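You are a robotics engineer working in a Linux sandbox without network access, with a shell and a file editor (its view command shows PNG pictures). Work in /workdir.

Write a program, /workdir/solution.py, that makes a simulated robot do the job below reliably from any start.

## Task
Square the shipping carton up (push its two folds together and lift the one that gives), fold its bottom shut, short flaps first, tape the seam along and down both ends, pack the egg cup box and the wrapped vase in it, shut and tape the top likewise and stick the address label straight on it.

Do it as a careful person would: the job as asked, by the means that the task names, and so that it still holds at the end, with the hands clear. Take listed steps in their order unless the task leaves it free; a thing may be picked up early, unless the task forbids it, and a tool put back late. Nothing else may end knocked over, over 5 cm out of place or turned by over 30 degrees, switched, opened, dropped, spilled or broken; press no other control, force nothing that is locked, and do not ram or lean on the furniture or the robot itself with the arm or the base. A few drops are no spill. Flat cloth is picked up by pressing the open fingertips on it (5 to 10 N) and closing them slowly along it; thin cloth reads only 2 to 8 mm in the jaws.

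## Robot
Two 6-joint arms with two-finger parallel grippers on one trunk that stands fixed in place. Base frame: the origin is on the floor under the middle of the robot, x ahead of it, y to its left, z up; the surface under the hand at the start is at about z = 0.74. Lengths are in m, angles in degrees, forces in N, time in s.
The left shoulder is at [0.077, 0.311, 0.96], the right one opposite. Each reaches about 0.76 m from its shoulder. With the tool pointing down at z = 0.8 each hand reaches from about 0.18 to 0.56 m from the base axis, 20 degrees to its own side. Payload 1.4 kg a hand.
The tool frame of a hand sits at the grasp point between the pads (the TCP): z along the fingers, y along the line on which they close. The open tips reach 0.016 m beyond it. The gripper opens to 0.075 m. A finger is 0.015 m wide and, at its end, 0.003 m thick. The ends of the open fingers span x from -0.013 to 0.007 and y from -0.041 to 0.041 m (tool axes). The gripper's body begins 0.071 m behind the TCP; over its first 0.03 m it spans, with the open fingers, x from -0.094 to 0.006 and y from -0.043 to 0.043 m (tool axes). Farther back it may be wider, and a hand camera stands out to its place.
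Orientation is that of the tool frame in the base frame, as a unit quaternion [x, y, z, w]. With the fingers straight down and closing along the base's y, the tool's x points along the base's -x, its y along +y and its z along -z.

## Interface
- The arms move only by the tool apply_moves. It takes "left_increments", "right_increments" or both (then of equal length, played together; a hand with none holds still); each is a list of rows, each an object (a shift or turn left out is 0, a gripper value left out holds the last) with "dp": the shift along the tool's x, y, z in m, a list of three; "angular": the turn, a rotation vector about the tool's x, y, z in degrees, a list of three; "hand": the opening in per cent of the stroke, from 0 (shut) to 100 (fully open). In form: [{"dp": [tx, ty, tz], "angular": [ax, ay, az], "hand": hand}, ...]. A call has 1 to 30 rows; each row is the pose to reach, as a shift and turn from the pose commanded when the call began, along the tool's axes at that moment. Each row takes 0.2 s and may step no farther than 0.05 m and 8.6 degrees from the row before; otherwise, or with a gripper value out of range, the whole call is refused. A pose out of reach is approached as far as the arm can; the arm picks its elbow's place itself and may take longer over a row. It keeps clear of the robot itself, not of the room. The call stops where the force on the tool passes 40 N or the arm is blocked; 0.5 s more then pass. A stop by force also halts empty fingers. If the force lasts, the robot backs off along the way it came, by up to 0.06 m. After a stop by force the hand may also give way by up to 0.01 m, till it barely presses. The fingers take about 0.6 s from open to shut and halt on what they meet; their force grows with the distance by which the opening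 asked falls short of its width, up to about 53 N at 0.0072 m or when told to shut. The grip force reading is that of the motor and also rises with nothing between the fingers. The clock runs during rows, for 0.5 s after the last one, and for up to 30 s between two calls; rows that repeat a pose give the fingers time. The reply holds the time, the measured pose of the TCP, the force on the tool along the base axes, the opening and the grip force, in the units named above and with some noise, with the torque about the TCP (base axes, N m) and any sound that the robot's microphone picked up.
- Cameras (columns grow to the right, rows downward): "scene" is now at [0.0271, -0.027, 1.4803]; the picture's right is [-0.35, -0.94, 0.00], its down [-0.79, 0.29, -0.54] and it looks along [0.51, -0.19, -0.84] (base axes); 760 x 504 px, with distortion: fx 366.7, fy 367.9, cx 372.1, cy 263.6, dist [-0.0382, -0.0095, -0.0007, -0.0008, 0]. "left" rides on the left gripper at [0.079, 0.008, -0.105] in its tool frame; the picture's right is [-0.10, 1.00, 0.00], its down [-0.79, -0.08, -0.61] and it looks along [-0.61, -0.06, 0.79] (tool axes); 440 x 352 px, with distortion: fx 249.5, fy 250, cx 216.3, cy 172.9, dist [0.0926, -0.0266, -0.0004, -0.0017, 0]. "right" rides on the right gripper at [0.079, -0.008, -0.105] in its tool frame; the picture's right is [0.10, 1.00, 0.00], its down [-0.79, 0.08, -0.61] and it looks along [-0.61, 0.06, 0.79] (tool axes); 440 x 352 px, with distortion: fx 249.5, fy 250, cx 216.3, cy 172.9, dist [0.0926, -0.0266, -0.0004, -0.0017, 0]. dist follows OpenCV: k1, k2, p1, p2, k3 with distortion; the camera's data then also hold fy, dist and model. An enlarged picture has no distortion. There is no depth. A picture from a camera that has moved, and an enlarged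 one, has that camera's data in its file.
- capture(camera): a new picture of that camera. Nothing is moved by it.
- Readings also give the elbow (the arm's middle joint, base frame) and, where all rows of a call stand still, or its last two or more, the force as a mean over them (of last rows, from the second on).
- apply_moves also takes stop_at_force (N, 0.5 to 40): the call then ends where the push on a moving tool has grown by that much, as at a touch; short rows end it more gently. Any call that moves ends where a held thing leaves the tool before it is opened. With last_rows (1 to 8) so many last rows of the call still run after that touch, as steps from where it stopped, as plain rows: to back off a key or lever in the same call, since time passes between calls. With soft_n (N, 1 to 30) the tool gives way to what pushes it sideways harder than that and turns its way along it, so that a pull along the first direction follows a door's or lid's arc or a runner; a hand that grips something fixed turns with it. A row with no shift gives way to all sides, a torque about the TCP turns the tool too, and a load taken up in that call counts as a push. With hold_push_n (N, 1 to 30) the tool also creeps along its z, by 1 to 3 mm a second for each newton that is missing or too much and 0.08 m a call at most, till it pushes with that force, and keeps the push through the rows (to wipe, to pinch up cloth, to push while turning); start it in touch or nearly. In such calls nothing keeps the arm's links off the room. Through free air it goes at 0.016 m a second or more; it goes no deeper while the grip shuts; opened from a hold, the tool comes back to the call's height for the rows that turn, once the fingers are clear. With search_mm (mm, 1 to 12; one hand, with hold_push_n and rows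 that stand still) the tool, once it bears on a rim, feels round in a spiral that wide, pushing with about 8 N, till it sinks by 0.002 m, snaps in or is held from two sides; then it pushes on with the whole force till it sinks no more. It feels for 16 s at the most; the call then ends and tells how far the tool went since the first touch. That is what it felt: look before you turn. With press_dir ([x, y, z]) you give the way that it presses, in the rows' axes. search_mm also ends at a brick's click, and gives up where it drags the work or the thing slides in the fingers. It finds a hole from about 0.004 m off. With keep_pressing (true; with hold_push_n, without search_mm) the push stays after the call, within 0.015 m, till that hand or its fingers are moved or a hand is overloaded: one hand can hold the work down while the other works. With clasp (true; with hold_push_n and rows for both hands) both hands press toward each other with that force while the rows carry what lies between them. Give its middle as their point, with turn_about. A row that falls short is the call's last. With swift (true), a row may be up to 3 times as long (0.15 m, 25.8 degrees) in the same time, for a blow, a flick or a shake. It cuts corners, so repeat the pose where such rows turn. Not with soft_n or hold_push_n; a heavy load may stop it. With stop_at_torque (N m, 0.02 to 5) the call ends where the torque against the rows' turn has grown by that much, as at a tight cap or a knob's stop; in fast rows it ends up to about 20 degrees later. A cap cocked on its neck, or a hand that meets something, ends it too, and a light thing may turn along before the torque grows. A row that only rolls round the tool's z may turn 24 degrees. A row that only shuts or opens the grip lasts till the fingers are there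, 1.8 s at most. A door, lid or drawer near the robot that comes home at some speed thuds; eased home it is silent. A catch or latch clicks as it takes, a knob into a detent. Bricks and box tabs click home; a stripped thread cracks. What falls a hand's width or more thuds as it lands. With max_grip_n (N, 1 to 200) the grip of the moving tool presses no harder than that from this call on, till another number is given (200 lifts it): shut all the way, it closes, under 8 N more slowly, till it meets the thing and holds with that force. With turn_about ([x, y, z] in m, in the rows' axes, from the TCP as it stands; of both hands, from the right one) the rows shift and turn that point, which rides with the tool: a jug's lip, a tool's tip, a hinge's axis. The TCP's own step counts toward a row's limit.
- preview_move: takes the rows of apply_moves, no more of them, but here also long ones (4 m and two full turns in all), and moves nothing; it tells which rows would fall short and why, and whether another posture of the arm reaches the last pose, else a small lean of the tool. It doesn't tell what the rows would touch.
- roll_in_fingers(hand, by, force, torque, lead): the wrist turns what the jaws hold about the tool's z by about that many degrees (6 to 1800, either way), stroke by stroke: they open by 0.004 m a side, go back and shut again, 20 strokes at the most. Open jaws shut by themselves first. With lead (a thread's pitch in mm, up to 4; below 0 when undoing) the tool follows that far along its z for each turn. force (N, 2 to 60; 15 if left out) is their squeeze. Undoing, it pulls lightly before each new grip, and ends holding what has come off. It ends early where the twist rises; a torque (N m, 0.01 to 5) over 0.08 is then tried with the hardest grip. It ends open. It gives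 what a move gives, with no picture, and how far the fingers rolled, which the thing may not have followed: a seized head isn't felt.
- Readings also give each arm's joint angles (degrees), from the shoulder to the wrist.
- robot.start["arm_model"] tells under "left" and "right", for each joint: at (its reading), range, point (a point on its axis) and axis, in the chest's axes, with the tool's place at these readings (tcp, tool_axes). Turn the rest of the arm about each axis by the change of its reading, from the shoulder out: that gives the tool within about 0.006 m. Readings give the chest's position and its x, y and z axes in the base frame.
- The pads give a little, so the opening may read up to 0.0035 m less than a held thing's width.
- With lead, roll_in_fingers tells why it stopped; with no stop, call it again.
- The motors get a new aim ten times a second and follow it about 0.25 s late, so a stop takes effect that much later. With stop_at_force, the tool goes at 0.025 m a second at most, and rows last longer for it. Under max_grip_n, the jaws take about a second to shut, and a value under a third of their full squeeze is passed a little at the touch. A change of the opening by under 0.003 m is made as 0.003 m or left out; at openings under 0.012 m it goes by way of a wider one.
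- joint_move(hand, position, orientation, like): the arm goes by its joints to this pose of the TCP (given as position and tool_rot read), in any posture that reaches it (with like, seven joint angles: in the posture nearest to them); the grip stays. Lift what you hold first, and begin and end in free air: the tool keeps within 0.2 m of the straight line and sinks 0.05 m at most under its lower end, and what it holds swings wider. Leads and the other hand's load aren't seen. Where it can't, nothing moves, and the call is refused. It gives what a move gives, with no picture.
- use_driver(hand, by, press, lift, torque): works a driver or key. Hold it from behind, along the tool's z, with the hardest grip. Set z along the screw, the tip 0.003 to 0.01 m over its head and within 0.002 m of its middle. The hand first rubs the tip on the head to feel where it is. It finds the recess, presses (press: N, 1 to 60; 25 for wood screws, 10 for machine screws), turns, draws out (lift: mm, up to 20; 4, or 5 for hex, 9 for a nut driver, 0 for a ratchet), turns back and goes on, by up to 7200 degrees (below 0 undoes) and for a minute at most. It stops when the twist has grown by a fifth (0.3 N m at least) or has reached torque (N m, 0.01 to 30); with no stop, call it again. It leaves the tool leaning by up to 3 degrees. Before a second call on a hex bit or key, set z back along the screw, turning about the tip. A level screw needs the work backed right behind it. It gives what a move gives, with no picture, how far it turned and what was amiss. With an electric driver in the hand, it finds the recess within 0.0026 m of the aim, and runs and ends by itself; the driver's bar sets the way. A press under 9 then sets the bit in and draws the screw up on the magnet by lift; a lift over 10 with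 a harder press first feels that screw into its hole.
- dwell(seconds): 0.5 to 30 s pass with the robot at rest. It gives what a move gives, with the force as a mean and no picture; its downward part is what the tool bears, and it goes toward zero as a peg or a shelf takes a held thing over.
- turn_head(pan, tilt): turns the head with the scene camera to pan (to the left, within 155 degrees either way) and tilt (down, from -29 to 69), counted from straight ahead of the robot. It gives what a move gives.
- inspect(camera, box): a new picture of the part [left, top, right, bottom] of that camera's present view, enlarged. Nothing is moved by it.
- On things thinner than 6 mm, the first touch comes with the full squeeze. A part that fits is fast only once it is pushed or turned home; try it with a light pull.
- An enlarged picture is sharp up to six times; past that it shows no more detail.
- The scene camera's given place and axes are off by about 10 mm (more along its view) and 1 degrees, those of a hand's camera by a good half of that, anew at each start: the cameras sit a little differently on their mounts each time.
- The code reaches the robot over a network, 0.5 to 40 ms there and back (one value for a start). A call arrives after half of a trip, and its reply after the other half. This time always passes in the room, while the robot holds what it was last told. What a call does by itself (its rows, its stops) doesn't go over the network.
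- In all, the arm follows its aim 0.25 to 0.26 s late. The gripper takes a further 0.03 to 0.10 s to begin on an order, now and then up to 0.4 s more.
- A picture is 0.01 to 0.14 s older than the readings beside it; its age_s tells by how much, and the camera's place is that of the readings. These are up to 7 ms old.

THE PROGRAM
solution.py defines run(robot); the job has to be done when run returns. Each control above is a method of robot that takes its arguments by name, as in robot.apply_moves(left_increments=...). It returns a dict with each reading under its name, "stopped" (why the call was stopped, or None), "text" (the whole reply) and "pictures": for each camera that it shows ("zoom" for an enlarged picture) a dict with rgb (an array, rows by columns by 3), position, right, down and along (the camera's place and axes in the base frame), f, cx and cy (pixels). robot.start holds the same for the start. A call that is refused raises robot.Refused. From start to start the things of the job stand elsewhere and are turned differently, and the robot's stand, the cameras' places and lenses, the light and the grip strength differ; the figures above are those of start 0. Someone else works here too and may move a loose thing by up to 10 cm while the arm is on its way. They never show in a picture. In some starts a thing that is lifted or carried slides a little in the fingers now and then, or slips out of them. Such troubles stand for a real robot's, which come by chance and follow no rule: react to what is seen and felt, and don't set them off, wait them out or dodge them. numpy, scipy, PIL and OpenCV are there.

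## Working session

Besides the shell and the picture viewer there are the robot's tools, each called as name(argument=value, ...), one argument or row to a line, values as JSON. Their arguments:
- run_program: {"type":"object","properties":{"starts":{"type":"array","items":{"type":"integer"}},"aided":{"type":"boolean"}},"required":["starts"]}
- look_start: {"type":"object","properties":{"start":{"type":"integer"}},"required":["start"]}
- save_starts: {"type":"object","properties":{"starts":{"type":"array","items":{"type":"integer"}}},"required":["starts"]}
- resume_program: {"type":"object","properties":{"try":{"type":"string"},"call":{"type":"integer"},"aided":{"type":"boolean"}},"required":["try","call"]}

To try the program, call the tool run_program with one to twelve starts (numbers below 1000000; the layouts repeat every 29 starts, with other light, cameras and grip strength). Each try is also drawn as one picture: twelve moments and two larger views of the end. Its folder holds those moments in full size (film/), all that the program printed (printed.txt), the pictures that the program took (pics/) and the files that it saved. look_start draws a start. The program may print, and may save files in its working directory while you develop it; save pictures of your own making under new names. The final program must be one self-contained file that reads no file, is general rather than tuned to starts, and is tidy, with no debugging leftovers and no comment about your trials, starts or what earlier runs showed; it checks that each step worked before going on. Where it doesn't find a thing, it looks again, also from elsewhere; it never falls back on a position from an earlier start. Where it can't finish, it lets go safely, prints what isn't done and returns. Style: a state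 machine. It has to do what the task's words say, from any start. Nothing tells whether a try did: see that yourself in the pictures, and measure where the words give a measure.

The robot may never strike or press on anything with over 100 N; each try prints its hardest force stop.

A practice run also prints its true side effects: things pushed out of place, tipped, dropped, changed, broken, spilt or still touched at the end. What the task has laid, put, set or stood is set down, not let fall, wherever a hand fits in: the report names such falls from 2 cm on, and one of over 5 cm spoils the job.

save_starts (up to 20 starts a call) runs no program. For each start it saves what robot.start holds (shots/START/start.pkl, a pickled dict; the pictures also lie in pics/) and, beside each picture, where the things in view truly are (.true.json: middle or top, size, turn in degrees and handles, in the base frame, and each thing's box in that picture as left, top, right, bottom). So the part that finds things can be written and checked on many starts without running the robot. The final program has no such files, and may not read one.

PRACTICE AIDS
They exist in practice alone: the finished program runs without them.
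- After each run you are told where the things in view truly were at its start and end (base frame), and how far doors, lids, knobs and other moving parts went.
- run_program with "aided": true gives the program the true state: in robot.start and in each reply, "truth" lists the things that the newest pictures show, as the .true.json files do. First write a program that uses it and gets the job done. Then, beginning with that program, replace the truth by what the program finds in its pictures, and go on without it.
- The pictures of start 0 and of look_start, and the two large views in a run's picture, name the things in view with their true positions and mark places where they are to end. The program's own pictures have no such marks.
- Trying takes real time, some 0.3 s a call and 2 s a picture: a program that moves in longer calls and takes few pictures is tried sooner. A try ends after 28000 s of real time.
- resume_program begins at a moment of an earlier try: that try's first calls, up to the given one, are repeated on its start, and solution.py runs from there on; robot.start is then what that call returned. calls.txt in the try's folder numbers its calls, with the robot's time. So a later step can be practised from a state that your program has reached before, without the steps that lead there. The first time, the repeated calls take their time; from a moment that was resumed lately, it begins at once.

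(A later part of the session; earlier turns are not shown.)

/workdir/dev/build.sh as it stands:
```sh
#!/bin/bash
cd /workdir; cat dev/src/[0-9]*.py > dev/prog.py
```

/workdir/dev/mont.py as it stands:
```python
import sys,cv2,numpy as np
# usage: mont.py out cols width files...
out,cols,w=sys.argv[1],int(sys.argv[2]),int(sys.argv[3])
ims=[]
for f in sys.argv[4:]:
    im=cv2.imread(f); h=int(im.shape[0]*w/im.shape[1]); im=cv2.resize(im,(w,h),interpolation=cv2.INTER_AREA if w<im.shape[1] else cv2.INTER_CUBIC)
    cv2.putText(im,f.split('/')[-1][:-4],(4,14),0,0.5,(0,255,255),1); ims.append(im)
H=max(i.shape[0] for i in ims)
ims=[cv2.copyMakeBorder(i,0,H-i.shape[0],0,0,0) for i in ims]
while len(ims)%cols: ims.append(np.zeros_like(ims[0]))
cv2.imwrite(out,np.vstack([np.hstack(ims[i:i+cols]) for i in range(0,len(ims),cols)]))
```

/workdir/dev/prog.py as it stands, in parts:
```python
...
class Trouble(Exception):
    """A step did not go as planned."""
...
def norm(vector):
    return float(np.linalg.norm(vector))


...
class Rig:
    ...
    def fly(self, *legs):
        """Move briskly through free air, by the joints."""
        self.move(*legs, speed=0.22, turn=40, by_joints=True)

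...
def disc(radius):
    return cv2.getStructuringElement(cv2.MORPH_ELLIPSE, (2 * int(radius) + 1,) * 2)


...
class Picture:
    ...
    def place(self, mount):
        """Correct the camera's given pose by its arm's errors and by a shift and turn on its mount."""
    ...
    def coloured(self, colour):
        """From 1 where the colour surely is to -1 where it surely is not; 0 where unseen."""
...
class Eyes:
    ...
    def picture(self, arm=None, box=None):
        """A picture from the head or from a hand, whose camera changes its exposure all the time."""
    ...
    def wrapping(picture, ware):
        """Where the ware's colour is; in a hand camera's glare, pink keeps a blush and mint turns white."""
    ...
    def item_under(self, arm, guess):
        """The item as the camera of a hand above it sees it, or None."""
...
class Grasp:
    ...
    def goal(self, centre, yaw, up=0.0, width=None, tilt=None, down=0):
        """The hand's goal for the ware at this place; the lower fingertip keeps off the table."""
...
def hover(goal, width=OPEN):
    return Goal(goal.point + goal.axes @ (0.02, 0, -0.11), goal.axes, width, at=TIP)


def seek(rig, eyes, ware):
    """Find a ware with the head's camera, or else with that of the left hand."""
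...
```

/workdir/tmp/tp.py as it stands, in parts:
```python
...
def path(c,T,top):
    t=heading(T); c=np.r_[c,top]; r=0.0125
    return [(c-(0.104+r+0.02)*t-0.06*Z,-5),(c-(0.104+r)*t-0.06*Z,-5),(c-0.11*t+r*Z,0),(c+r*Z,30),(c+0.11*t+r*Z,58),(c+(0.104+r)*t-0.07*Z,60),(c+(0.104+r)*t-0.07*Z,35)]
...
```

View /workdir/tmp/c.png

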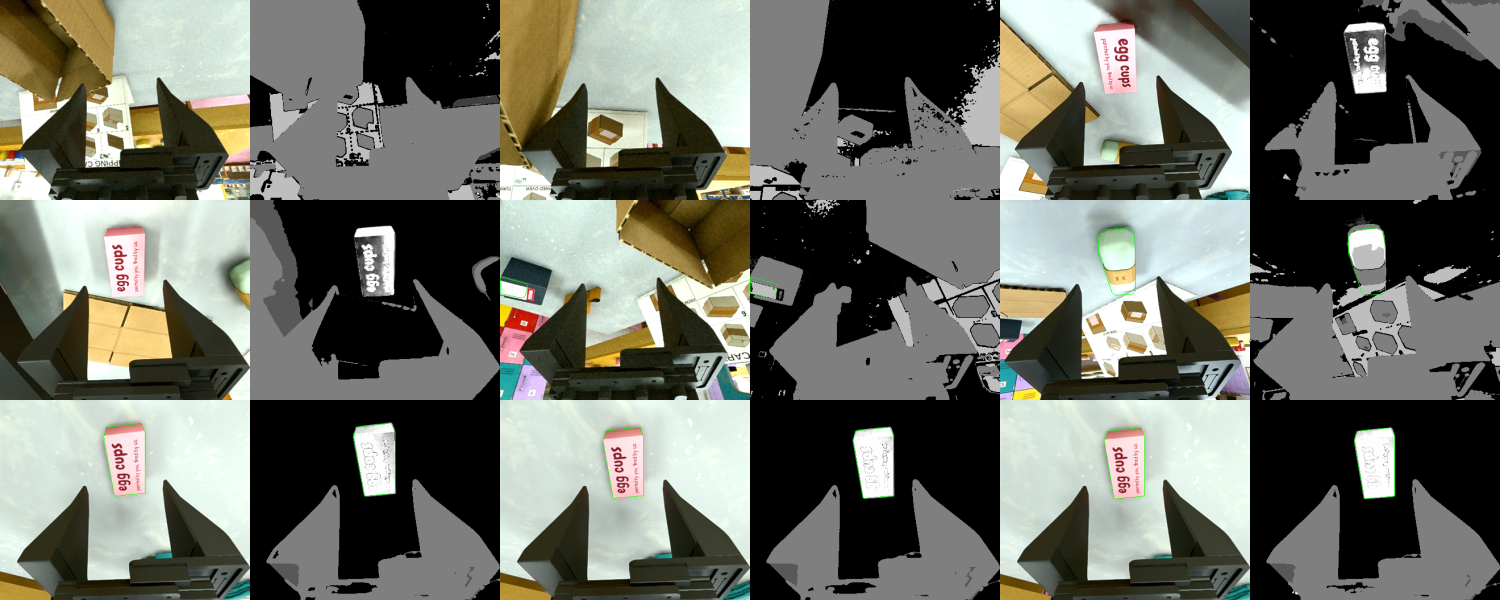

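```bash
cd /workdir; python3 - <<'E'
import sys; sys.path.insert(0,'dev'); from ed import sub
sub('48','picture.blush / 12 - 1','picture.blush / 9 - 1')
sub('48','''        mask = cv2.morphologyEx((self.wrapping(picture, ware) > 0).astype(np.uint8), cv2.MORPH_OPEN, disc(2))
''','''        mask = (self.wrapping(picture, ware) > 0) & (picture.coloured(ware.colour) > -1)
        mask = cv2.morphologyEx(mask.astype(np.uint8), cv2.MORPH_OPEN, disc(2))
''')
sub('50','''        seen = eyes.item_under(arm, item)
        if not seen:
            raise Trouble(f"the {item.ware.name} is no longer there")
        if norm''','''        seen = eyes.item_under(arm, item)
        if not seen:
            seen = seek(rig, eyes, item.ware)
            rig.fly({arm: hover(grasp.goal(item.centre, yaw))})
        if norm''')
sub('90','''        seen = eyes.item_under(rig.left, place)
        if not seen or norm(seen.point - place.point) > 0.03:''','''        seen = eyes.item_under(rig.left, place) or seek(rig, eyes, place.ware)
        if norm(seen.point - place.point) > 0.03:''')
E
sh dev/build.sh; python3 dev/itembench.py | head -5; python3 dev/itembench.py 215 | head -5;  python3 dev/itembench.py 230| head -6; cat dev/src/55_square.py dev/src/80_label.py
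```

```text
91 fail 3 err [ 5.  13.3 18. ] [1. 1. 3.]
113_start0 442 wra 157 0.0 0.0 None
113_start0 444 wra 130 0.0 0.0 None
114_start0 461 wra 144 0.0 0.0 None
093_start22 67 wra 152 0.92 0.0 (18, -1)
91 fail 3 err [ 5.  13.3 19. ] [1. 1. 3.]
113_start0 442 wra 213 0.0 0.0 None
113_start0 444 wra 212 0.0 0.0 None
114_start0 461 wra 212 0.0 0.0 None
093_start22 67 wra 210 0.92 0.0 (19, 0)
91 fail 4 err [ 5.  11.4 18. ] [1. 1. 3.]
113_start0 442 wra 227 0.0 0.0 None
113_start0 444 wra 225 0.0 0.0 None
114_start0 461 wra 222 0.0 0.0 None
117_start4 48 egg 178 0.71 0.0 None
120_start22 71 wra 223 0.91 0.18 (7, -1)
# ---------------------------------------------------------------------------- skills: squaring up

def drag_flat(rig, flat, to, turn):
    """Press two fingertips on the flat carton, slide its middle to `to` and turn it by `turn`."""
    def spot(arm, part):
        return flat.centre + part * (to - flat.centre) + 0.085 * arm.side * heading(90 + turn * (part - 0.5))

    def tips(part, up=0.0, press=0, pull=0.0):
        return {arm: Goal(spot(arm, part) + (0.011 + up) * Z, aim(yaw_of(spot(arm, 0.5) - arm.base), 62), 0,
                          press * (pull * unit(spot(arm, part + 0.1) - spot(arm, part)) - Z), TIP)
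                for arm in rig.arms}

    rig.fly(tips(0, 0.06))
    rig.move(tips(0, 0.02))
    rig.settle(*rig.arms)
    rig.move(tips(0), tips(0, 0, 7), speed=0.04)
    strokes = int(np.ceil(max(norm(to - flat.centre) / 0.04, abs(turn) / 15)))
    rig.track(*[tips(part, 0, 7, 0.35) for part in np.linspace(0, 1, strokes + 1)[1:]],
              tips(1, 0, 7, 0.2), speed=0.06, bearing=True)
    rig.relax()
    rig.move(tips(1), tips(1, 0.06), speed=0.08)
    rig.rest()


def upper_fold(low_fold, tube, angle):
    """Where the fold that gives is at this opening, given the one that stays on the table."""
    return low_fold + (LONG + 0.002 + 0.142 * cos(angle)) * tube.ex + (0.002 + 0.142 * sin(angle)) * Z


def diagonal(tube, angle, torque):
    """The push on the upper fold, toward the lower one, that opens the tube with this torque."""
    way = -unit(upper_fold(0, tube, angle))
    return way * torque / (SHORT * norm(np.cross(cos(angle) * tube.ex + sin(angle) * Z, way)))


def pop_open(rig, flat, hinge):
    """Push the two folds together, lift the one that gives, and bend the tube past square.

    The flat tube buckles only if each fold is touched at its hinge; that of the fold that gives is
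    taken to be `hinge` high.  One right finger stands on the table and the other parts from it, up
    a slope that meets the fold at that height.
    """
    left, right = rig.arms
    heel, width = np.array([0, 0.003, 0.016]), 0.012

    def edge(side):
        return np.array([0, side * (width / 2 + 0.0035), 0.016])

    def stop(point, pitch=54, push=(0, 0, 0)):
        return Goal(point, frame(cos(pitch) * flat.ex - sin(pitch) * Z, x=-flat.ey), 0, push, heel)

    def pusher(point, lean=16, angle=0, push=(0, 0, 0), side=-1):
        return Goal(point, rot(flat.ey, lean) @ aim(flat.yaw + 90, 87 - angle / 4), width, push, edge(side))

    def squeeze(angle, lean, push):
        backing = -0.9 * push * (1, 1, 0) - 8 * Z
        return {left: stop(low - 0.002 * flat.ex, np.interp(angle, (40, 95), (54, 33)), backing),
                right: pusher(upper_fold(low, flat, angle), lean, angle, push, 1)}

    def pressing(angle, lean, force):
        return squeeze(angle, lean, -force * unit(upper_fold(0, flat, angle)))

    def span():
        return norm(right.at(edge(1)) - left.at(heel))

    low, foot = flat.at(-0.011), flat.at(LONG + SHORT + 0.026)
    rig.fly({left: stop(low + 0.06 * Z), right: pusher(foot + 0.08 * Z)})
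    rig.move({left: stop(low + 0.02 * Z), right: pusher(foot + 0.02 * Z)})
    rig.settle(left, right)
    rig.move({left: stop(low), right: pusher(foot)},
             {left: stop(low, push=-8 * Z), right: pusher(foot, push=-4 * Z)}, speed=0.03)
    foot, low = right.at(edge(-1)), flat.at((left.at(heel) - flat.point) @ flat.ex)
    gap = (foot - low) @ flat.ex - LONG - SHORT - 0.005
    lean, width = atan2(hinge, gap), np.hypot(hinge, gap) - 0.003
    rig.move({right: pusher(foot, lean, push=-4 * Z)})
    rig.move(pressing(3, lean, 5), pressing(12, 20, 6), speed=0.04)
    if span() > LONG + SHORT - 0.015:
        rig.move(pressing(25, 27, 7), pressing(25, 27, 23), speed=0.05, turn=15)
        rig.move(pressing(31, 24, 17), pressing(38, 20, 12), pressing(48, 16, 9), speed=0.04)
    if span() < LONG + SHORT - 0.02 and right.position[2] > TABLE + 0.09:
        rig.track(*[squeeze(angle, 22 - angle / 7, diagonal(flat, angle, 0.42)) for angle in range(58, 110, 10)],
                  speed=0.08, bearing=True)
        rig.relax()
        rig.move(*[squeeze(angle, 10, diagonal(flat, angle, torque))
                   for angle, torque in ((90, 0.25), (75, 0.12), (60, 0))], speed=0.08)
    else:
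        rig.move(pressing(20, 16, 5), pressing(7, 16, 4), pressing(7, 16, 0), speed=0.05)
    rig.move({left: Goal(left.aimed() - 0.04 * flat.ex + 0.03 * Z),
              right: Goal(right.aimed() + 0.02 * flat.ex + 0.03 * Z)}, speed=0.06)
    rig.move({left: Goal(left.aimed() + 0.08 * Z, rot(flat.ey, 15) @ left.wanted[1]),
              right: Goal(right.aimed() + 0.015 * flat.ex + 0.04 * Z)})
    rig.rest()


def shove(rig, tube, to):
    """Push the lying tube along with the open fingers on its lower fold till it lies as `to` does."""
    arm = rig.left

    def fingers(place, along, up=0.012):
        return {arm: Goal(place.at(along, 0, up), aim(place.yaw, 60, 180), OPEN, at=TIP)}

    rig.fly(fingers(tube, -0.05, 0.1))
    rig.move(fingers(tube, -0.02))
    rig.settle(arm)
    rig.track(*[fingers(tube.toward(to, part), 0.003) for part in (0, 0.15, 0.4, 0.7, 1)], speed=0.07)
    rig.move(fingers(to, -0.05, 0.06))
    rig.rest(arm)


def set_square(rig, tube, hold):
    """Fold the tube over as far as it goes and hold it there, so that it springs back to square."""
    left, right = rig.arms
    edge, low = np.array([-0.003, 0.003, 0.016]), tube.at(-0.012)

    def stop(back=0.0, up=0.0, down=0):
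        return Goal(low - back * tube.ex + up * Z, rot(tube.ey, -58) @ aim(tube.yaw + 90, 62), 0, -down * Z, edge)

    def fork(angle, effort=1.0, off=0.0):
        """The open fingers astride the upper fold; they part as it widens."""
        inward = -cos(angle / 2) * tube.ex - sin(angle / 2) * Z
        steep = min(88, 42 + 1.5 * (angle - 100))
        way = -unit(upper_fold(0, tube, angle)) if angle < 100 else -cos(steep) * tube.ex - sin(steep) * Z
        torque = effort * min(0.45, 0.009 * max(angle - tube.angle, 0) + 0.05)
        push = way * torque / (SHORT * norm(np.cross(cos(angle) * tube.ex + sin(angle) * Z, way)))
        return Goal(upper_fold(low, tube, angle) + (0.025 * cos(angle / 2) - off) * inward,
                    rot(tube.ey, 90 - angle / 2) @ aim(tube.yaw + 90, 78), 0.05 * sin(angle / 2), push, TIP)

    before = fork(tube.angle, 0, 0.07)
    rig.fly({left: stop(0.03, 0.06), right: Goal(before.point + 0.05 * Z, before.axes, before.width, at=TIP)})
    rig.move({left: stop(0.003, 0.015), right: before})
    rig.settle(left, right)
    rig.move({left: stop()}, {left: stop(down=8)}, speed=0.03)
    rig.move({right: fork(tube.angle)}, speed=0.05)
    rig.move(*[{right: fork(angle)} for angle in np.linspace(tube.angle, 118, 8)[1:]], speed=0.06)
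    rig.move({right: fork(126), left: stop(0.002, 0.004)}, {right: fork(132), left: stop(0.07, 0.01)},
             {right: fork(137), left: stop(0.13, 0.03)}, speed=0.1)
    rig.go(right, push=-20 * Z - 1.5 * tube.ex, at=TIP)
    rig.wait(hold)
    rig.move(*[{right: fork(angle, effort)} for angle, effort in ((132, 0.6), (120, 0.3), (105, 0))],
             {right: fork(95, 0, 0.07)}, speed=0.08)
    rig.rest()


def stand_up(rig, tube, to):
    """Pinch the upper bottom flap and tip the tube onto its top flaps, to stand as `to` does."""
    arm = rig.right
    start = tube.at(LONG / 2 + SHORT * cos(tube.angle) + 0.018, -0.105)
    end = to.at(0.018, SHORT / 2 + 0.001)

    def tipped(angle, bend, up=0.0):
        turn = wrap(to.yaw - tube.yaw) * angle / 90
        point = start + (end - start) * angle / 90 + (0.269 * sin(32.1 + angle) + up) * Z
        return Goal(point, rot(-heading(tube.yaw + turn), angle + bend) @ aim(tube.yaw + turn + 135, 0, -90))

    pinch = tipped(0, 22, 0.006)
    rig.fly({arm: Goal(pinch.point - 0.06 * tube.ey + 0.06 * tube.ex + 0.058 * Z,
                       rot(-tube.ex, 12) @ pinch.axes, 0.045)})
    rig.go(arm, pinch.point - 0.045 * tube.ey + 0.03 * tube.ex + 0.013 * Z, rot(-tube.ex, 8) @ pinch.axes)
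    rig.settle(arm)
    rig.move({arm: pinch}, speed=0.06)
    rig.settle(arm)
    rig.jaws(arm, 0, force=25)
    check_pinched(arm)
    arm.carry(0.6)
    rig.move(*[{arm: tipped(angle, max(12, 22 - angle / 3))} for angle in (10, 20, 30, 45, 60, 75, 90)],
             speed=0.08, turn=25)
    arm.carry()
    rig.move({arm: tipped(90, 0, -0.003)}, speed=0.04)
    rig.jaws(arm, 0.038)
    rig.go(arm, arm.aimed() - 0.07 * arm.wanted[1][:, 2])
    rig.rest(arm)


def check_pinched(arm):
    if not 0.0008 < arm.width < 0.012:
        raise Trouble(f"the {arm.name} fingers missed the flap")


# ---------------------------------------------------------------------------- skills: the label

def under_label(width, roll, deep=HeldLabel.DEEP):
    """The point of the lower finger on which the label's edge lies."""
    return np.array([0, -width / 2 * np.sign(roll), 0.016 - deep])


def raised(far_end, place, angle):
    """Where the crease beside the fingers is, with the label's far end down and the rest raised."""
    return far_end - 2 * Label.STRIP * (cos(angle) * place.ex - sin(angle) * Z)


def peel_label(rig, eyes, label):
    """Lift the label's overhanging end with one finger, pinch it and peel the rest off the feeder.

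    Tells which way the hand is rolled.
    """
    arm = rig.right
    crease = label.centre - Label.STRIP / 2 * label.ex

    def edge(angle, back=0.0, up=0.0, width=0.042):
        point = crease - Label.STRIP * (cos(angle) * label.ex - sin(angle) * Z) - back * label.ex + up * Z
        return {arm: Goal(point, aim(label.yaw, pitch, roll), width, at=under_label(width, roll))}

    def room(pitch, roll):
        return min(arm.room(label.centre - 0.07 * label.ex + up * Z, aim(label.yaw, pitch, roll)) for up in (0, 0.09))

    pitch, roll = max(itertools.product((40, 45, 50, 55), (90, -90)),
                      key=lambda pose: min(room(*pose), 12) - abs(pose[0] - 43) / 5 - pose[1] / 900)
    rig.fly(edge(0, 0, 0.09))
    seen = eyes.measure_label(label, eyes.picture(arm))
    if not seen or not seen.near(label, 0.02, 8):
        raise Trouble("the label is no longer there")
    rig.move(edge(0, 0.022, 0.02))
    rig.settle(arm)
    rig.track(edge(0, 0.02, -0.005), edge(0, 0, -0.005), speed=0.04)
    rig.settle(arm, within=0.002)
    rig.track(*[edge(pitch * part) for part in (0.33, 0.66, 0.9)], speed=0.03)
    rig.move(*[edge(pitch * 0.9, width=width) for width in (0.03, 0.02, 0.01, 0)], speed=0.02, max_grip_n=20)
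    rig.wait(1)
    far_end = label.centre + (Label.LENGTH / 2 + 0.004) * label.ex
    rig.move(*[{arm: Goal(raised(far_end, label, angle), at=HeldLabel(roll).crease)} for angle in (15, 30, 45)],
             speed=0.04)
    rig.go(arm, arm.aimed() + 0.06 * Z, speed=0.08)
    return roll


def lay_label(rig, place, held):
    """Lay the label down from its far end on, pin it with the left hand and let go of it."""
    right = rig.right

    def lowered(angle, up=0.0):
        far_end = place.centre + (Label.LENGTH / 2 - 0.003 * angle / 45) * place.ex
        return {right: Goal(raised(far_end, place, angle) + up * Z, aim(place.yaw, 35, held.roll) @ held.twist.T,
                            at=held.crease)}

    rig.move(lowered(45, 0.06), by_joints=True)
    rig.track(lowered(45, 0.012), speed=0.06)
    rig.settle(right, within=0.002)
    rig.track(lowered(45), lowered(30, -0.002), lowered(15, -0.004), lowered(0, -0.003), speed=0.03)
    press_on(rig, place, 0.035)
    tip = right.aimed(TIP)
    rig.move(*[{right: Goal(tip, width=width, at=under_label(width, held.roll, 0))}
               for width in (0.008, 0.016, 0.024)], speed=0.03, max_grip_n=200)
    rig.go(right, right.aimed() - 0.035 * place.ex + 0.005 * Z, speed=0.03)
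    rig.go(right, right.aimed() - 0.02 * place.ex + 0.08 * Z)
    rig.rest(right)
    let_up(rig)


def press_on(rig, label, along):
    """Press the left fingertips on the label, this far from its middle."""
    arm, point = rig.left, label.centre + along * label.ex
    rig.fly({arm: Goal(point + 0.03 * Z, aim(label.yaw - 55, 55), 0, at=TIP)})
    rig.settle(arm, within=0.005)
    rig.move({arm: Goal(point, at=TIP)}, {arm: Goal(point, push=-6 * Z, at=TIP)}, speed=0.04)


def let_up(rig):
    arm = rig.left
    rig.move({arm: Goal(at=TIP)}, {arm: Goal(arm.aimed() + 0.035 * Z)})
```

```bash
cd /workdir; for s in 14 20 22; do echo "--- $s"; awk '/== TAKE_GUN/{f=1} f' runs/120_start$s/trace.txt | grep -E 'drag_gun|find_gun|==|gun_in_hand|lay_gun|lift_gun' | sed -e 's/ | r / /' -e 's/w0\.[0-9]$//' | cut -c1-100 | grep -v 'look_at' | head -${N:-62}; done
```

```text
--- 14
== TAKE_GUN 183
186 find_gun ([0.775, -0.264], -63) err [-5.0, -2.0] -0.3
188 drag_gun:1762 [0.755,-0.303,0.865] d[-6,0,-9] r2 F[-3,1,0] 
190 drag_gun:1764 [0.79,-0.305,0.812] d[-1,-4,-2] r1 F[-4,1,1] 
191 drag_gun:1765 [0.779,-0.301,0.827] d[1,2,4] r0 F[-6,0,0] 
192 drag_gun:1765 [0.779,-0.3,0.824] d[1,2,1] r0 F[-5,0,0] 
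193 drag_gun:1766 [0.8,-0.301,0.793] d[0,0,-1] r0 F[-2,-1,6] 
194 drag_gun:1767 [0.775,-0.303,0.789] d[-2,0,-5] r1 F[4,0,5] 
195 drag_gun:1767 [0.741,-0.303,0.79] d[-4,1,-4] r1 F[3,-2,6] 
196 drag_gun:1767 [0.718,-0.304,0.788] d[-3,1,-6] r1 F[2,0,6] 
197 drag_gun:1768 [0.718,-0.304,0.788] d[-3,1,-6] r1 F[1,1,4] 
198 drag_gun:1770 [0.681,-0.305,0.872] d[0,1,-2] r0 F[3,0,0] 
199 drag_gun:1771 [0.329,-0.359,1.001] d[-1,1,1] r1 F[1,0,1] 
== TAKE_GUN 200
203 find_gun ([0.761, -0.263], -70) err [-4.0, -1.0] -0.2
205 drag_gun:1762 [0.738,-0.304,0.866] d[-8,-1,-8] r2 F[-3,1,-1] 
207 drag_gun:1764 [0.774,-0.304,0.814] d[-2,-3,0] r0 F[-4,1,0] 
208 drag_gun:1765 [0.765,-0.303,0.83] d[1,-1,6] r0 F[-4,0,1] 
209 drag_gun:1765 [0.764,-0.302,0.824] d[0,-1,0] r0 F[1,0,2] 
210 drag_gun:1766 [0.787,-0.3,0.793] d[1,0,-1] r0 F[0,-1,7] 
211 drag_gun:1767 [0.76,-0.298,0.789] d[-3,3,-5] r1 F[4,-1,6] 
212 drag_gun:1767 [0.729,-0.3,0.791] d[-1,4,-3] r0 F[4,0,6] 
213 drag_gun:1767 [0.704,-0.301,0.791] d[-3,3,-3] r1 F[4,0,5] 
214 drag_gun:1768 [0.704,-0.301,0.792] d[-2,3,-2] r1 F[2,1,4] 
215 drag_gun:1770 [0.668,-0.305,0.873] d[2,1,-1] r0 F[2,-1,1] 
216 drag_gun:1771 [0.332,-0.356,1.004] d[2,4,4] r2 F[0,0,2] 
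== TAKE_GUN 217
220 find_gun ([0.731, -0.268], -88) err [-5.0, 0.0] -0.5
222 drag_gun:1762 [0.709,-0.28,0.868] d[-5,3,-6] r1 F[-4,1,0] 
224 drag_gun:1764 [0.742,-0.283,0.811] d[-1,-1,-3] r0 F[-5,0,1] 
225 drag_gun:1765 [0.737,-0.283,0.835] d[3,-1,9] r1 F[-5,0,1] 
226 drag_gun:1765 [0.733,-0.282,0.826] d[-1,0,0] r1 F[0,-1,1] 
227 drag_gun:1766 [0.755,-0.283,0.793] d[1,-1,-1] r0 F[0,-1,8] 
228 drag_gun:1767 [0.73,-0.282,0.793] d[-2,1,-1] r0 F[4,-1,6] 
229 drag_gun:1767 [0.705,-0.282,0.792] d[0,1,-2] r0 F[4,-1,6] 
230 drag_gun:1767 [0.684,-0.282,0.793] d[0,3,-1] r1 F[4,0,5] 
231 drag_gun:1768 [0.684,-0.282,0.793] d[0,3,-1] r1 F[2,-1,5] 
232 drag_gun:1770 [0.646,-0.285,0.872] d[2,2,-2] r1 F[2,0,0] 
233 drag_gun:1771 [0.332,-0.36,1.004] d[2,0,4] r1 F[2,1,2] 
== TAKE_GUN 234
237 find_gun ([0.659, -0.262], -86) err [-5.0, 0.0] -0.2
239 lift_gun:1790 [0.631,-0.362,0.834] d[-2,-3,3] r1 F[-4,1,0] w74.9
241 lift_gun:1792 [0.662,-0.359,0.765] d[-2,-1,2] r1 F[-4,1,1] w74.9
242 lift_gun:1794 [0.669,-0.36,0.746] d[0,-3,1] r0 F[-4,0,0] w74.9
243 lift_gun:1794 [0.681,-0.357,0.745] d[3,0,3] r1 F[-4,1,0] w74.9
244 lift_gun:1794 [0.679,-0.356,0.744] d[1,0,2] r0 F[-2,1,0] w74.9
245 lift_gun:1794 [0.695,-0.359,0.754] d[6,-3,12] r2 F[-4,0,3] w74.9
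246 lift_gun:1794 [0.686,-0.357,0.74] d[-2,-1,-1] r0 F[1,-3,7] w74.9
247 lift_gun:1795 [0.691,-0.356,0.741] d[3,0,-1] r1 F[2,-1,7] w41.9
248 lift_gun:1797 [0.699,-0.355,0.764] d[1,0,-1] r0 F[1,0,5] w35.5
249 lift_gun:1804 [0.672,-0.355,0.826] d[0,2,-10] r1 F[4,0,-4] w21.8
250 lift_gun:1810 [0.627,-0.358,0.909] d[0,2,-7] r0 F[4,0,-4] w21.8
251 lift_gun:1811 [0.459,-0.27,1.149] d[-1,0,-1] r1 F[2,0,-4] w21.8
252 gun_in_hand False [ 0.093 -0.015  0.717]true out 0.092 deep -0.009 swing 2
254 gun_in_hand False [ 0.092 -0.015  0.643]true out 0.092 deep -0.009 swing 2
255 lay_gun:1840 [0.659,-0.359,0.904] d[0,0,0] r2 F[-4,1,-4] w21.8
256 lay_gun:1841 [0.658,-0.36,0.904] d[-1,0,0] r1 F[-3,0,-4] w21.8
257 lay_gun:1842 [0.682,-0.356,0.838] d[-6,-1,-1] r2 F[-4,1,-4] w21.8
258 lay_gun:1843 [0.689,-0.357,0.842] d[1,-2,3] r1 F[-3,0,-4] w21.8
259 lay_gun:1843 [0.692,-0.357,0.844] d[4,-2,5] r1 F[-2,1,-4] w21.8
260 lay_gun:1843 [0.687,-0.355,0.837] d[-1,0,-2] r0 F[0,0,-3] w21.8
261 lay_gun:1844 [0.688,-0.354,0.816] d[-1,1,0] r1 F[0,0,-3] w21.8
--- 20
== TAKE_GUN 185
188 find_gun ([0.805, -0.367], -87) err [-2.0, 7.0] 0.7
190 drag_gun:1762 [0.735,-0.39,0.866] d[-7,-2,-8] r2 F[-5,1,1] 
192 drag_gun:1764 [0.768,-0.392,0.811] d[-3,-2,-3] r1 F[-3,0,1] 
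193 drag_gun:1765 [0.76,-0.391,0.829] d[1,-2,6] r1 F[-4,1,1] 
194 drag_gun:1765 [0.758,-0.389,0.823] d[-1,0,0] r0 F[-2,0,1] 
195 drag_gun:1766 [0.781,-0.391,0.793] d[0,1,-1] r0 F[-6,1,7] 
196 drag_gun:1767 [0.761,-0.386,0.798] d[3,3,4] r2 F[1,0,7] 
197 drag_gun:1767 [0.701,-0.382,0.741] d[-25,5,-53] r9 F[4,0,0] 
198 drag_gun:1767 [0.67,-0.378,0.741] d[-32,7,-53] r10 F[3,-1,0] 
199 drag_gun:1768 [0.671,-0.378,0.741] d[-32,6,-53] r9 F[2,0,0] 
200 drag_gun:1770 [0.663,-0.379,0.873] d[1,2,-1] r0 F[2,-1,-1] 
201 drag_gun:1771 [0.333,-0.358,1.005] d[3,2,5] r2 F[0,2,1] 
== TAKE_GUN 202
205 find_gun ([0.805, -0.366], -88) err [-3.0, 6.0] -0.2
207 drag_gun:1762 [0.734,-0.387,0.863] d[-8,-2,-11] r2 F[-5,1,-1] 
209 drag_gun:1764 [0.768,-0.39,0.812] d[-4,-2,-2] r1 F[-5,1,0] 
210 drag_gun:1765 [0.762,-0.388,0.83] d[3,-1,7] r1 F[-4,1,0] 
211 drag_gun:1765 [0.759,-0.387,0.825] d[0,0,2] r0 F[0,-1,0] 
212 drag_gun:1766 [0.781,-0.389,0.794] d[-1,0,0] r0 F[-4,0,7] 
213 drag_gun:1767 [0.764,-0.385,0.803] d[6,2,9] r2 F[2,0,7] 
214 drag_gun:1767 [0.699,-0.378,0.741] d[-27,6,-53] r8 F[4,-1,1] 
215 drag_gun:1767 [0.671,-0.373,0.741] d[-32,9,-53] r10 F[4,-2,1] 
216 drag_gun:1768 [0.67,-0.373,0.741] d[-32,9,-53] r10 F[3,0,0] 
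217 drag_gun:1770 [0.663,-0.378,0.872] d[0,1,-2] r0 F[2,0,0] 
218 drag_gun:1771 [0.333,-0.359,1.005] d[3,1,5] r2 F[2,0,1] 
== TAKE_GUN 219
222 find_gun ([0.806, -0.365], -89) err [-3.0, 7.0] 0.3
224 drag_gun:1762 [0.735,-0.384,0.863] d[-8,0,-11] r2 F[-4,1,-1] 
226 drag_gun:1764 [0.768,-0.388,0.809] d[-4,-1,-5] r1 F[-4,1,0] 
227 drag_gun:1765 [0.757,-0.385,0.822] d[-2,0,-1] r1 F[-4,1,0] 
228 drag_gun:1766 [0.781,-0.388,0.793] d[-2,-1,-1] r1 F[-4,0,5] 
229 drag_gun:1767 [0.763,-0.382,0.8] d[4,3,6] r2 F[3,-2,6] 
230 drag_gun:1767 [0.701,-0.377,0.741] d[-26,6,-53] r8 F[5,-1,1] 
231 drag_gun:1767 [0.67,-0.374,0.741] d[-33,7,-53] r10 F[3,0,1] 
232 drag_gun:1768 [0.67,-0.374,0.742] d[-32,7,-52] r9 F[2,0,-1] 
233 drag_gun:1770 [0.664,-0.376,0.872] d[1,2,-2] r0 F[2,0,0] 
234 drag_gun:1771 [0.333,-0.359,1.005] d[3,1,5] r2 F[1,-1,1] 
== TAKE_GUN 235
238 find_gun ([0.802, -0.365], -90) err [-2.0, 7.0] 0.2
240 drag_gun:1762 [0.732,-0.383,0.864] d[-7,-2,-10] r2 F[-3,1,0] 
242 drag_gun:1764 [0.765,-0.386,0.809] d[-4,-2,-5] r1 F[-5,1,0] 
243 drag_gun:1765 [0.756,-0.383,0.825] d[1,0,2] r0 F[-4,2,0] 
244 drag_gun:1766 [0.778,-0.386,0.794] d[-1,-1,0] r1 F[-4,0,6] 
245 drag_gun:1767 [0.754,-0.379,0.789] d[-1,4,-5] r1 F[2,-1,5] 
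246 drag_gun:1767 [0.694,-0.373,0.741] d[-29,7,-53] r8 F[4,-1,1] 
247 drag_gun:1767 [0.667,-0.37,0.741] d[-32,8,-53] r10 F[3,-1,-1] 
248 drag_gun:1768 [0.667,-0.37,0.742] d[-32,8,-52] r10 F[2,0,-1] 
249 drag_gun:1770 [0.66,-0.373,0.872] d[1,1,-2] r0 F[3,0,0] 
250 drag_gun:1771 [0.332,-0.358,1.005] d[2,2,5] r2 F[0,1,1] 
== TAKE_GUN 251
254 find_gun ([0.796, -0.364], -89) err [-2.0, 7.0] -0.1
256 drag_gun:1762 [0.725,-0.385,0.864] d[-8,-3,-10] r2 F[-3,1,0] 
258 drag_gun:1764 [0.757,-0.387,0.808] d[-5,-3,-6] r1 F[-4,0,0] 
259 drag_gun:1765 [0.753,-0.385,0.833] d[4,-1,10] r1 F[-4,2,1] 
260 drag_gun:1765 [0.751,-0.383,0.824] d[1,1,1] r0 F[1,0,2] 
261 drag_gun:1766 [0.771,-0.385,0.793] d[-2,0,-1] r1 F[-5,0,6] 
262 drag_gun:1767 [0.747,-0.38,0.788] d[-1,3,-6] r0 F[2,-1,6] 
263 drag_gun:1767 [0.689,-0.373,0.741] d[-28,8,-53] r9 F[4,0,2] 
264 drag_gun:1767 [0.66,-0.37,0.741] d[-33,9,-53] r10 F[3,0,0] 
265 drag_gun:1768 [0.66,-0.37,0.742] d[-33,9,-52] r10 F[3,-1,0] 
266 drag_gun:1770 [0.654,-0.374,0.873] d[2,2,-1] r0 F[3,0,-1] 
--- 22
== TAKE_GUN 206
209 find_gun ([0.772, -0.317], -85) err [-8.0, 4.0] 0.2
211 drag_gun:1762 [0.748,-0.34,0.863] d[-6,2,-11] r2 F[-4,0,0] 
213 drag_gun:1764 [0.782,-0.343,0.81] d[-2,-1,-4] r1 F[-5,1,0] 
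214 drag_gun:1765 [0.771,-0.343,0.825] d[1,0,2] r0 F[-4,0,0] 
215 drag_gun:1766 [0.793,-0.344,0.794] d[-1,-1,0] r0 F[-2,-1,6] 
216 drag_gun:1767 [0.773,-0.341,0.795] d[3,1,1] r1 F[5,0,4] 
217 drag_gun:1767 [0.739,-0.34,0.795] d[1,2,1] r1 F[4,0,4] 
218 drag_gun:1767 [0.712,-0.339,0.794] d[-2,2,0] r1 F[2,0,6] 
219 drag_gun:1768 [0.712,-0.339,0.794] d[-2,2,0] r1 F[2,0,4] 
220 drag_gun:1770 [0.675,-0.337,0.874] d[2,3,0] r1 F[2,-1,-1] 
221 drag_gun:1771 [0.333,-0.358,1.005] d[3,2,5] r2 F[1,1,0] 
== TAKE_GUN 222
225 find_gun ([0.732, -0.311], -87) err [-7.0, 3.0] -0.2
227 drag_gun:1762 [0.708,-0.33,0.866] d[-6,0,-8] r2 F[-4,0,0] 
229 drag_gun:1764 [0.739,-0.332,0.806] d[-4,-1,-8] r1 F[-4,1,0] 
230 drag_gun:1765 [0.734,-0.332,0.827] d[2,-1,1] r0 F[-1,0,0] 
231 drag_gun:1766 [0.753,-0.333,0.794] d[-1,-1,0] r1 F[-2,-1,4] 
232 drag_gun:1767 [0.732,-0.33,0.795] d[2,1,1] r1 F[4,-1,4] 
233 drag_gun:1767 [0.698,-0.328,0.795] d[1,2,1] r0 F[4,0,4] 
234 drag_gun:1767 [0.674,-0.329,0.795] d[1,1,1] r0 F[4,1,5] 
235 drag_gun:1768 [0.675,-0.329,0.795] d[1,1,1] r1 F[4,0,4] 
236 drag_gun:1770 [0.637,-0.328,0.873] d[3,1,-1] r1 F[3,0,0] 
237 drag_gun:1771 [0.33,-0.36,1.003] d[0,0,3] r1 F[1,1,1] 
== TAKE_GUN 238
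241 find_gun ([0.658, -0.302], -89) err [-7.0, 3.0] -0.9
243 lift_gun:1790 [0.626,-0.397,0.828] d[-3,1,-4] r2 F[-3,1,0] w74.8
245 lift_gun:1792 [0.657,-0.396,0.763] d[-2,1,0] r0 F[-2,0,2] w74.8
246 lift_gun:1794 [0.663,-0.397,0.747] d[-1,0,1] r0 F[-5,0,1] w74.8
247 lift_gun:1794 [0.677,-0.397,0.747] d[4,0,5] r1 F[-4,1,1] w74.8
248 lift_gun:1794 [0.675,-0.397,0.746] d[1,0,3] r0 F[-4,1,1] w74.8
249 lift_gun:1794 [0.682,-0.398,0.742] d[-2,-1,1] r0 F[-6,0,1] w74.8
250 lift_gun:1795 [0.688,-0.399,0.742] d[5,-2,1] r1 F[3,-1,4] w42.0
251 lift_gun:1797 [0.695,-0.399,0.767] d[4,-2,0] r1 F[4,-1,3] w36.7
252 lift_gun:1804 [0.669,-0.391,0.802] d[0,0,0] r0 F[-1,0,-1] w21.8
== TAKE_GUN 260
261 gun_in_hand False [ 0.095 -0.014 -3.518]true out 0.093 deep -0.009 swing -4
263 gun_in_hand False [ 0.094 -0.014 -3.429]true out 0.093 deep -0.009 swing -4
264 lay_gun:1840 [0.639,-0.4,0.904] d[-4,0,-3] r0 F[-4,1,-4] w21.8
265 lay_gun:1841 [0.644,-0.401,0.911] d[1,-1,3] r0 F[-3,0,-5] w21.8
266 lay_gun:1841 [0.644,-0.4,0.909] d[1,0,2] r0 F[0,0,-3] w21.8
267 lay_gun:1842 [0.67,-0.4,0.838] d[-3,-1,-5] r1 F[-4,2,-4] w21.8
268 lay_gun:1843 [0.675,-0.401,0.844] d[2,-2,2] r1 F[-4,0,-4] w21.8
269 lay_gun:1843 [0.674,-0.4,0.844] d[2,-2,2] r1 F[-1,0,-4] w21.8
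270 lay_gun:1844 [0.674,-0.4,0.824] d[2,-1,4] r0 F[0,-1,-4] w21.8
271 lay_gun:1847 [0.67,-0.399,0.811] d[-3,0,-2] r1 F[-1,0,0] w21.8
272 lay_gun:1848 [0.67,-0.398,0.811] d[-3,0,-2] r1 F[-1,0,0] w22.1
273 lay_gun:1849 [0.709,-0.397,0.778] d[1,0,13] r1 F[-6,1,4] w22.4
== TIDY 276
279 find_gun ([0.678, -0.3], -88) err [-7.0, 3.0] -0.2
281 drag_gun:1762 [0.613,-0.305,0.869] d[-3,-1,-5] r1 F[-2,0,0] 
283 drag_gun:1764 [0.64,-0.305,0.808] d[-6,-1,-6] r1 F[-2,0,0] 
284 drag_gun:1765 [0.637,-0.306,0.828] d[2,-2,3] r1 F[-2,0,1] 
285 drag_gun:1765 [0.637,-0.304,0.828] d[2,1,3] r1 F[-1,1,0] 
286 drag_gun:1765 [0.636,-0.304,0.828] d[2,1,2] r0 F[-2,0,1] 
287 drag_gun:1766 [0.655,-0.304,0.794] d[-1,0,0] r0 F[-5,-1,7] 
288 drag_gun:1767 [0.689,-0.309,0.795] d[2,1,1] r1 F[-4,-1,5] 
289 drag_gun:1767 [0.729,-0.315,0.795] d[1,3,1] r0 F[-5,1,5] 
290 drag_gun:1767 [0.76,-0.322,0.795] d[0,1,1] r0 F[-4,1,3] 
291 drag_gun:1768 [0.759,-0.322,0.794] d[0,2,0] r0 F[-3,2,5] 
292 drag_gun:1770 [0.721,-0.323,0.869] d[1,1,-5] r0 F[4,0,-1] 
293 drag_gun:1771 [0.331,-0.359,1.003] d[1,1,3] r1 F[1,0,1] 
```

```bash
cd /workdir; ls runs/120_start20/*.png | head -30; ls runs/120_start20/pics | grep zoom.png | tail -22 | tr '\n' ' '; awk '/== TIDY/{f=1} f' runs/120_start14/trace.txt | grep -E 'drag_gun:176[67]|find_gun|==' | sed -e 's/ | r / /' -e 's/w0\.[0-9]$//' | cut -c1-100 | head -24
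```

```text
runs/120_start20/film.png
runs/120_start20/s038_SURVEY.png
runs/120_start20/s062_CLEAR.png
runs/120_start20/s083_CLEAR.png
runs/120_start20/s104_CLEAR.png
runs/120_start20/s121_DRAW_IN.png
runs/120_start20/s141_OPEN_UP.png
runs/120_start20/s167_SQUARE.png
runs/120_start20/s169_SQUARE.png
runs/120_start20/s185_STAND_UP.png
runs/120_start20/s202_TAKE_GUN.png
runs/120_start20/s219_TAKE_GUN.png
runs/120_start20/s235_TAKE_GUN.png
runs/120_start20/s251_TAKE_GUN.png
runs/120_start20/s268_TAKE_GUN.png
runs/120_start20/s285_TAKE_GUN.png
runs/120_start20/s301_TAKE_GUN.png
241_zoom.png 253_zoom.png 255_zoom.png 256_zoom.png 259_zoom.png 270_zoom.png 272_zoom.png 273_zoom.png 277_zoom.png 287_zoom.png 289_zoom.png 290_zoom.png 294_zoom.png 305_zoom.png 308_zoom.png 309_zoom.png 312_zoom.png 324_zoom.png 326_zoom.png 327_zoom.png 330_zoom.png 341_zoom.png == TIDY 267
270 find_gun ([0.681, -0.269], -80) err [-5.0, 0.0] -0.1
278 drag_gun:1766 [0.656,-0.298,0.792] d[-6,-1,-2] r1 F[-4,-1,6] 
279 drag_gun:1767 [0.692,-0.297,0.793] d[-1,-1,-1] r1 F[-4,0,4] 
280 drag_gun:1767 [0.736,-0.295,0.793] d[1,-2,-1] r0 F[-4,0,5] 
281 drag_gun:1767 [0.767,-0.291,0.793] d[1,0,-1] r0 F[-5,-1,5] 
== TIDY 285
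288 find_gun ([0.756, -0.253], -39) err [-5.0, -2.0] -0.5
296 drag_gun:1766 [0.759,-0.21,0.792] d[0,-1,-2] r0 F[-3,0,6] 
297 drag_gun:1767 [0.768,-0.217,0.793] d[0,-2,-1] r1 F[-4,1,5] 
298 drag_gun:1767 [0.778,-0.225,0.793] d[-1,-4,-1] r1 F[-4,0,5] 
299 drag_gun:1767 [0.787,-0.229,0.793] d[0,-4,-1] r1 F[-4,0,5] 
== TIDY 303
306 find_gun ([0.76, -0.254], -40) err [-4.0, -1.0] 0.1
314 drag_gun:1766 [0.765,-0.211,0.792] d[0,0,-2] r0 F[-3,0,7] 
315 drag_gun:1767 [0.774,-0.219,0.793] d[1,-4,-1] r1 F[-2,0,6] 
316 drag_gun:1767 [0.783,-0.224,0.793] d[1,-2,-1] r1 F[-6,1,6] 
317 drag_gun:1767 [0.789,-0.228,0.793] d[0,-2,-1] r1 F[-3,0,5] 
== TIDY 321
324 find_gun ([0.763, -0.254], -40) err [-4.0, -2.0] -0.3
329 drag_gun:1766 [0.771,-0.214,0.793] d[-2,-2,-1] r1 F[-3,0,5] 
330 drag_gun:1767 [0.78,-0.222,0.793] d[0,-6,-1] r1 F[-3,1,5] 
331 drag_gun:1767 [0.788,-0.226,0.793] d[1,-4,-1] r1 F[-3,1,5] 
332 drag_gun:1767 [0.793,-0.229,0.793] d[-1,-2,-1] r1 F[-4,1,5] 
```

```bash
cd /workdir; python3 dev/mont.py tmp/c.png 3 520 runs/120_start20/pics/{253,255,256,259}_zoom.png $(ls runs/120_start14/pics/*_zoom.png | tail -4 | head -2)
```

```text
(no output)
```

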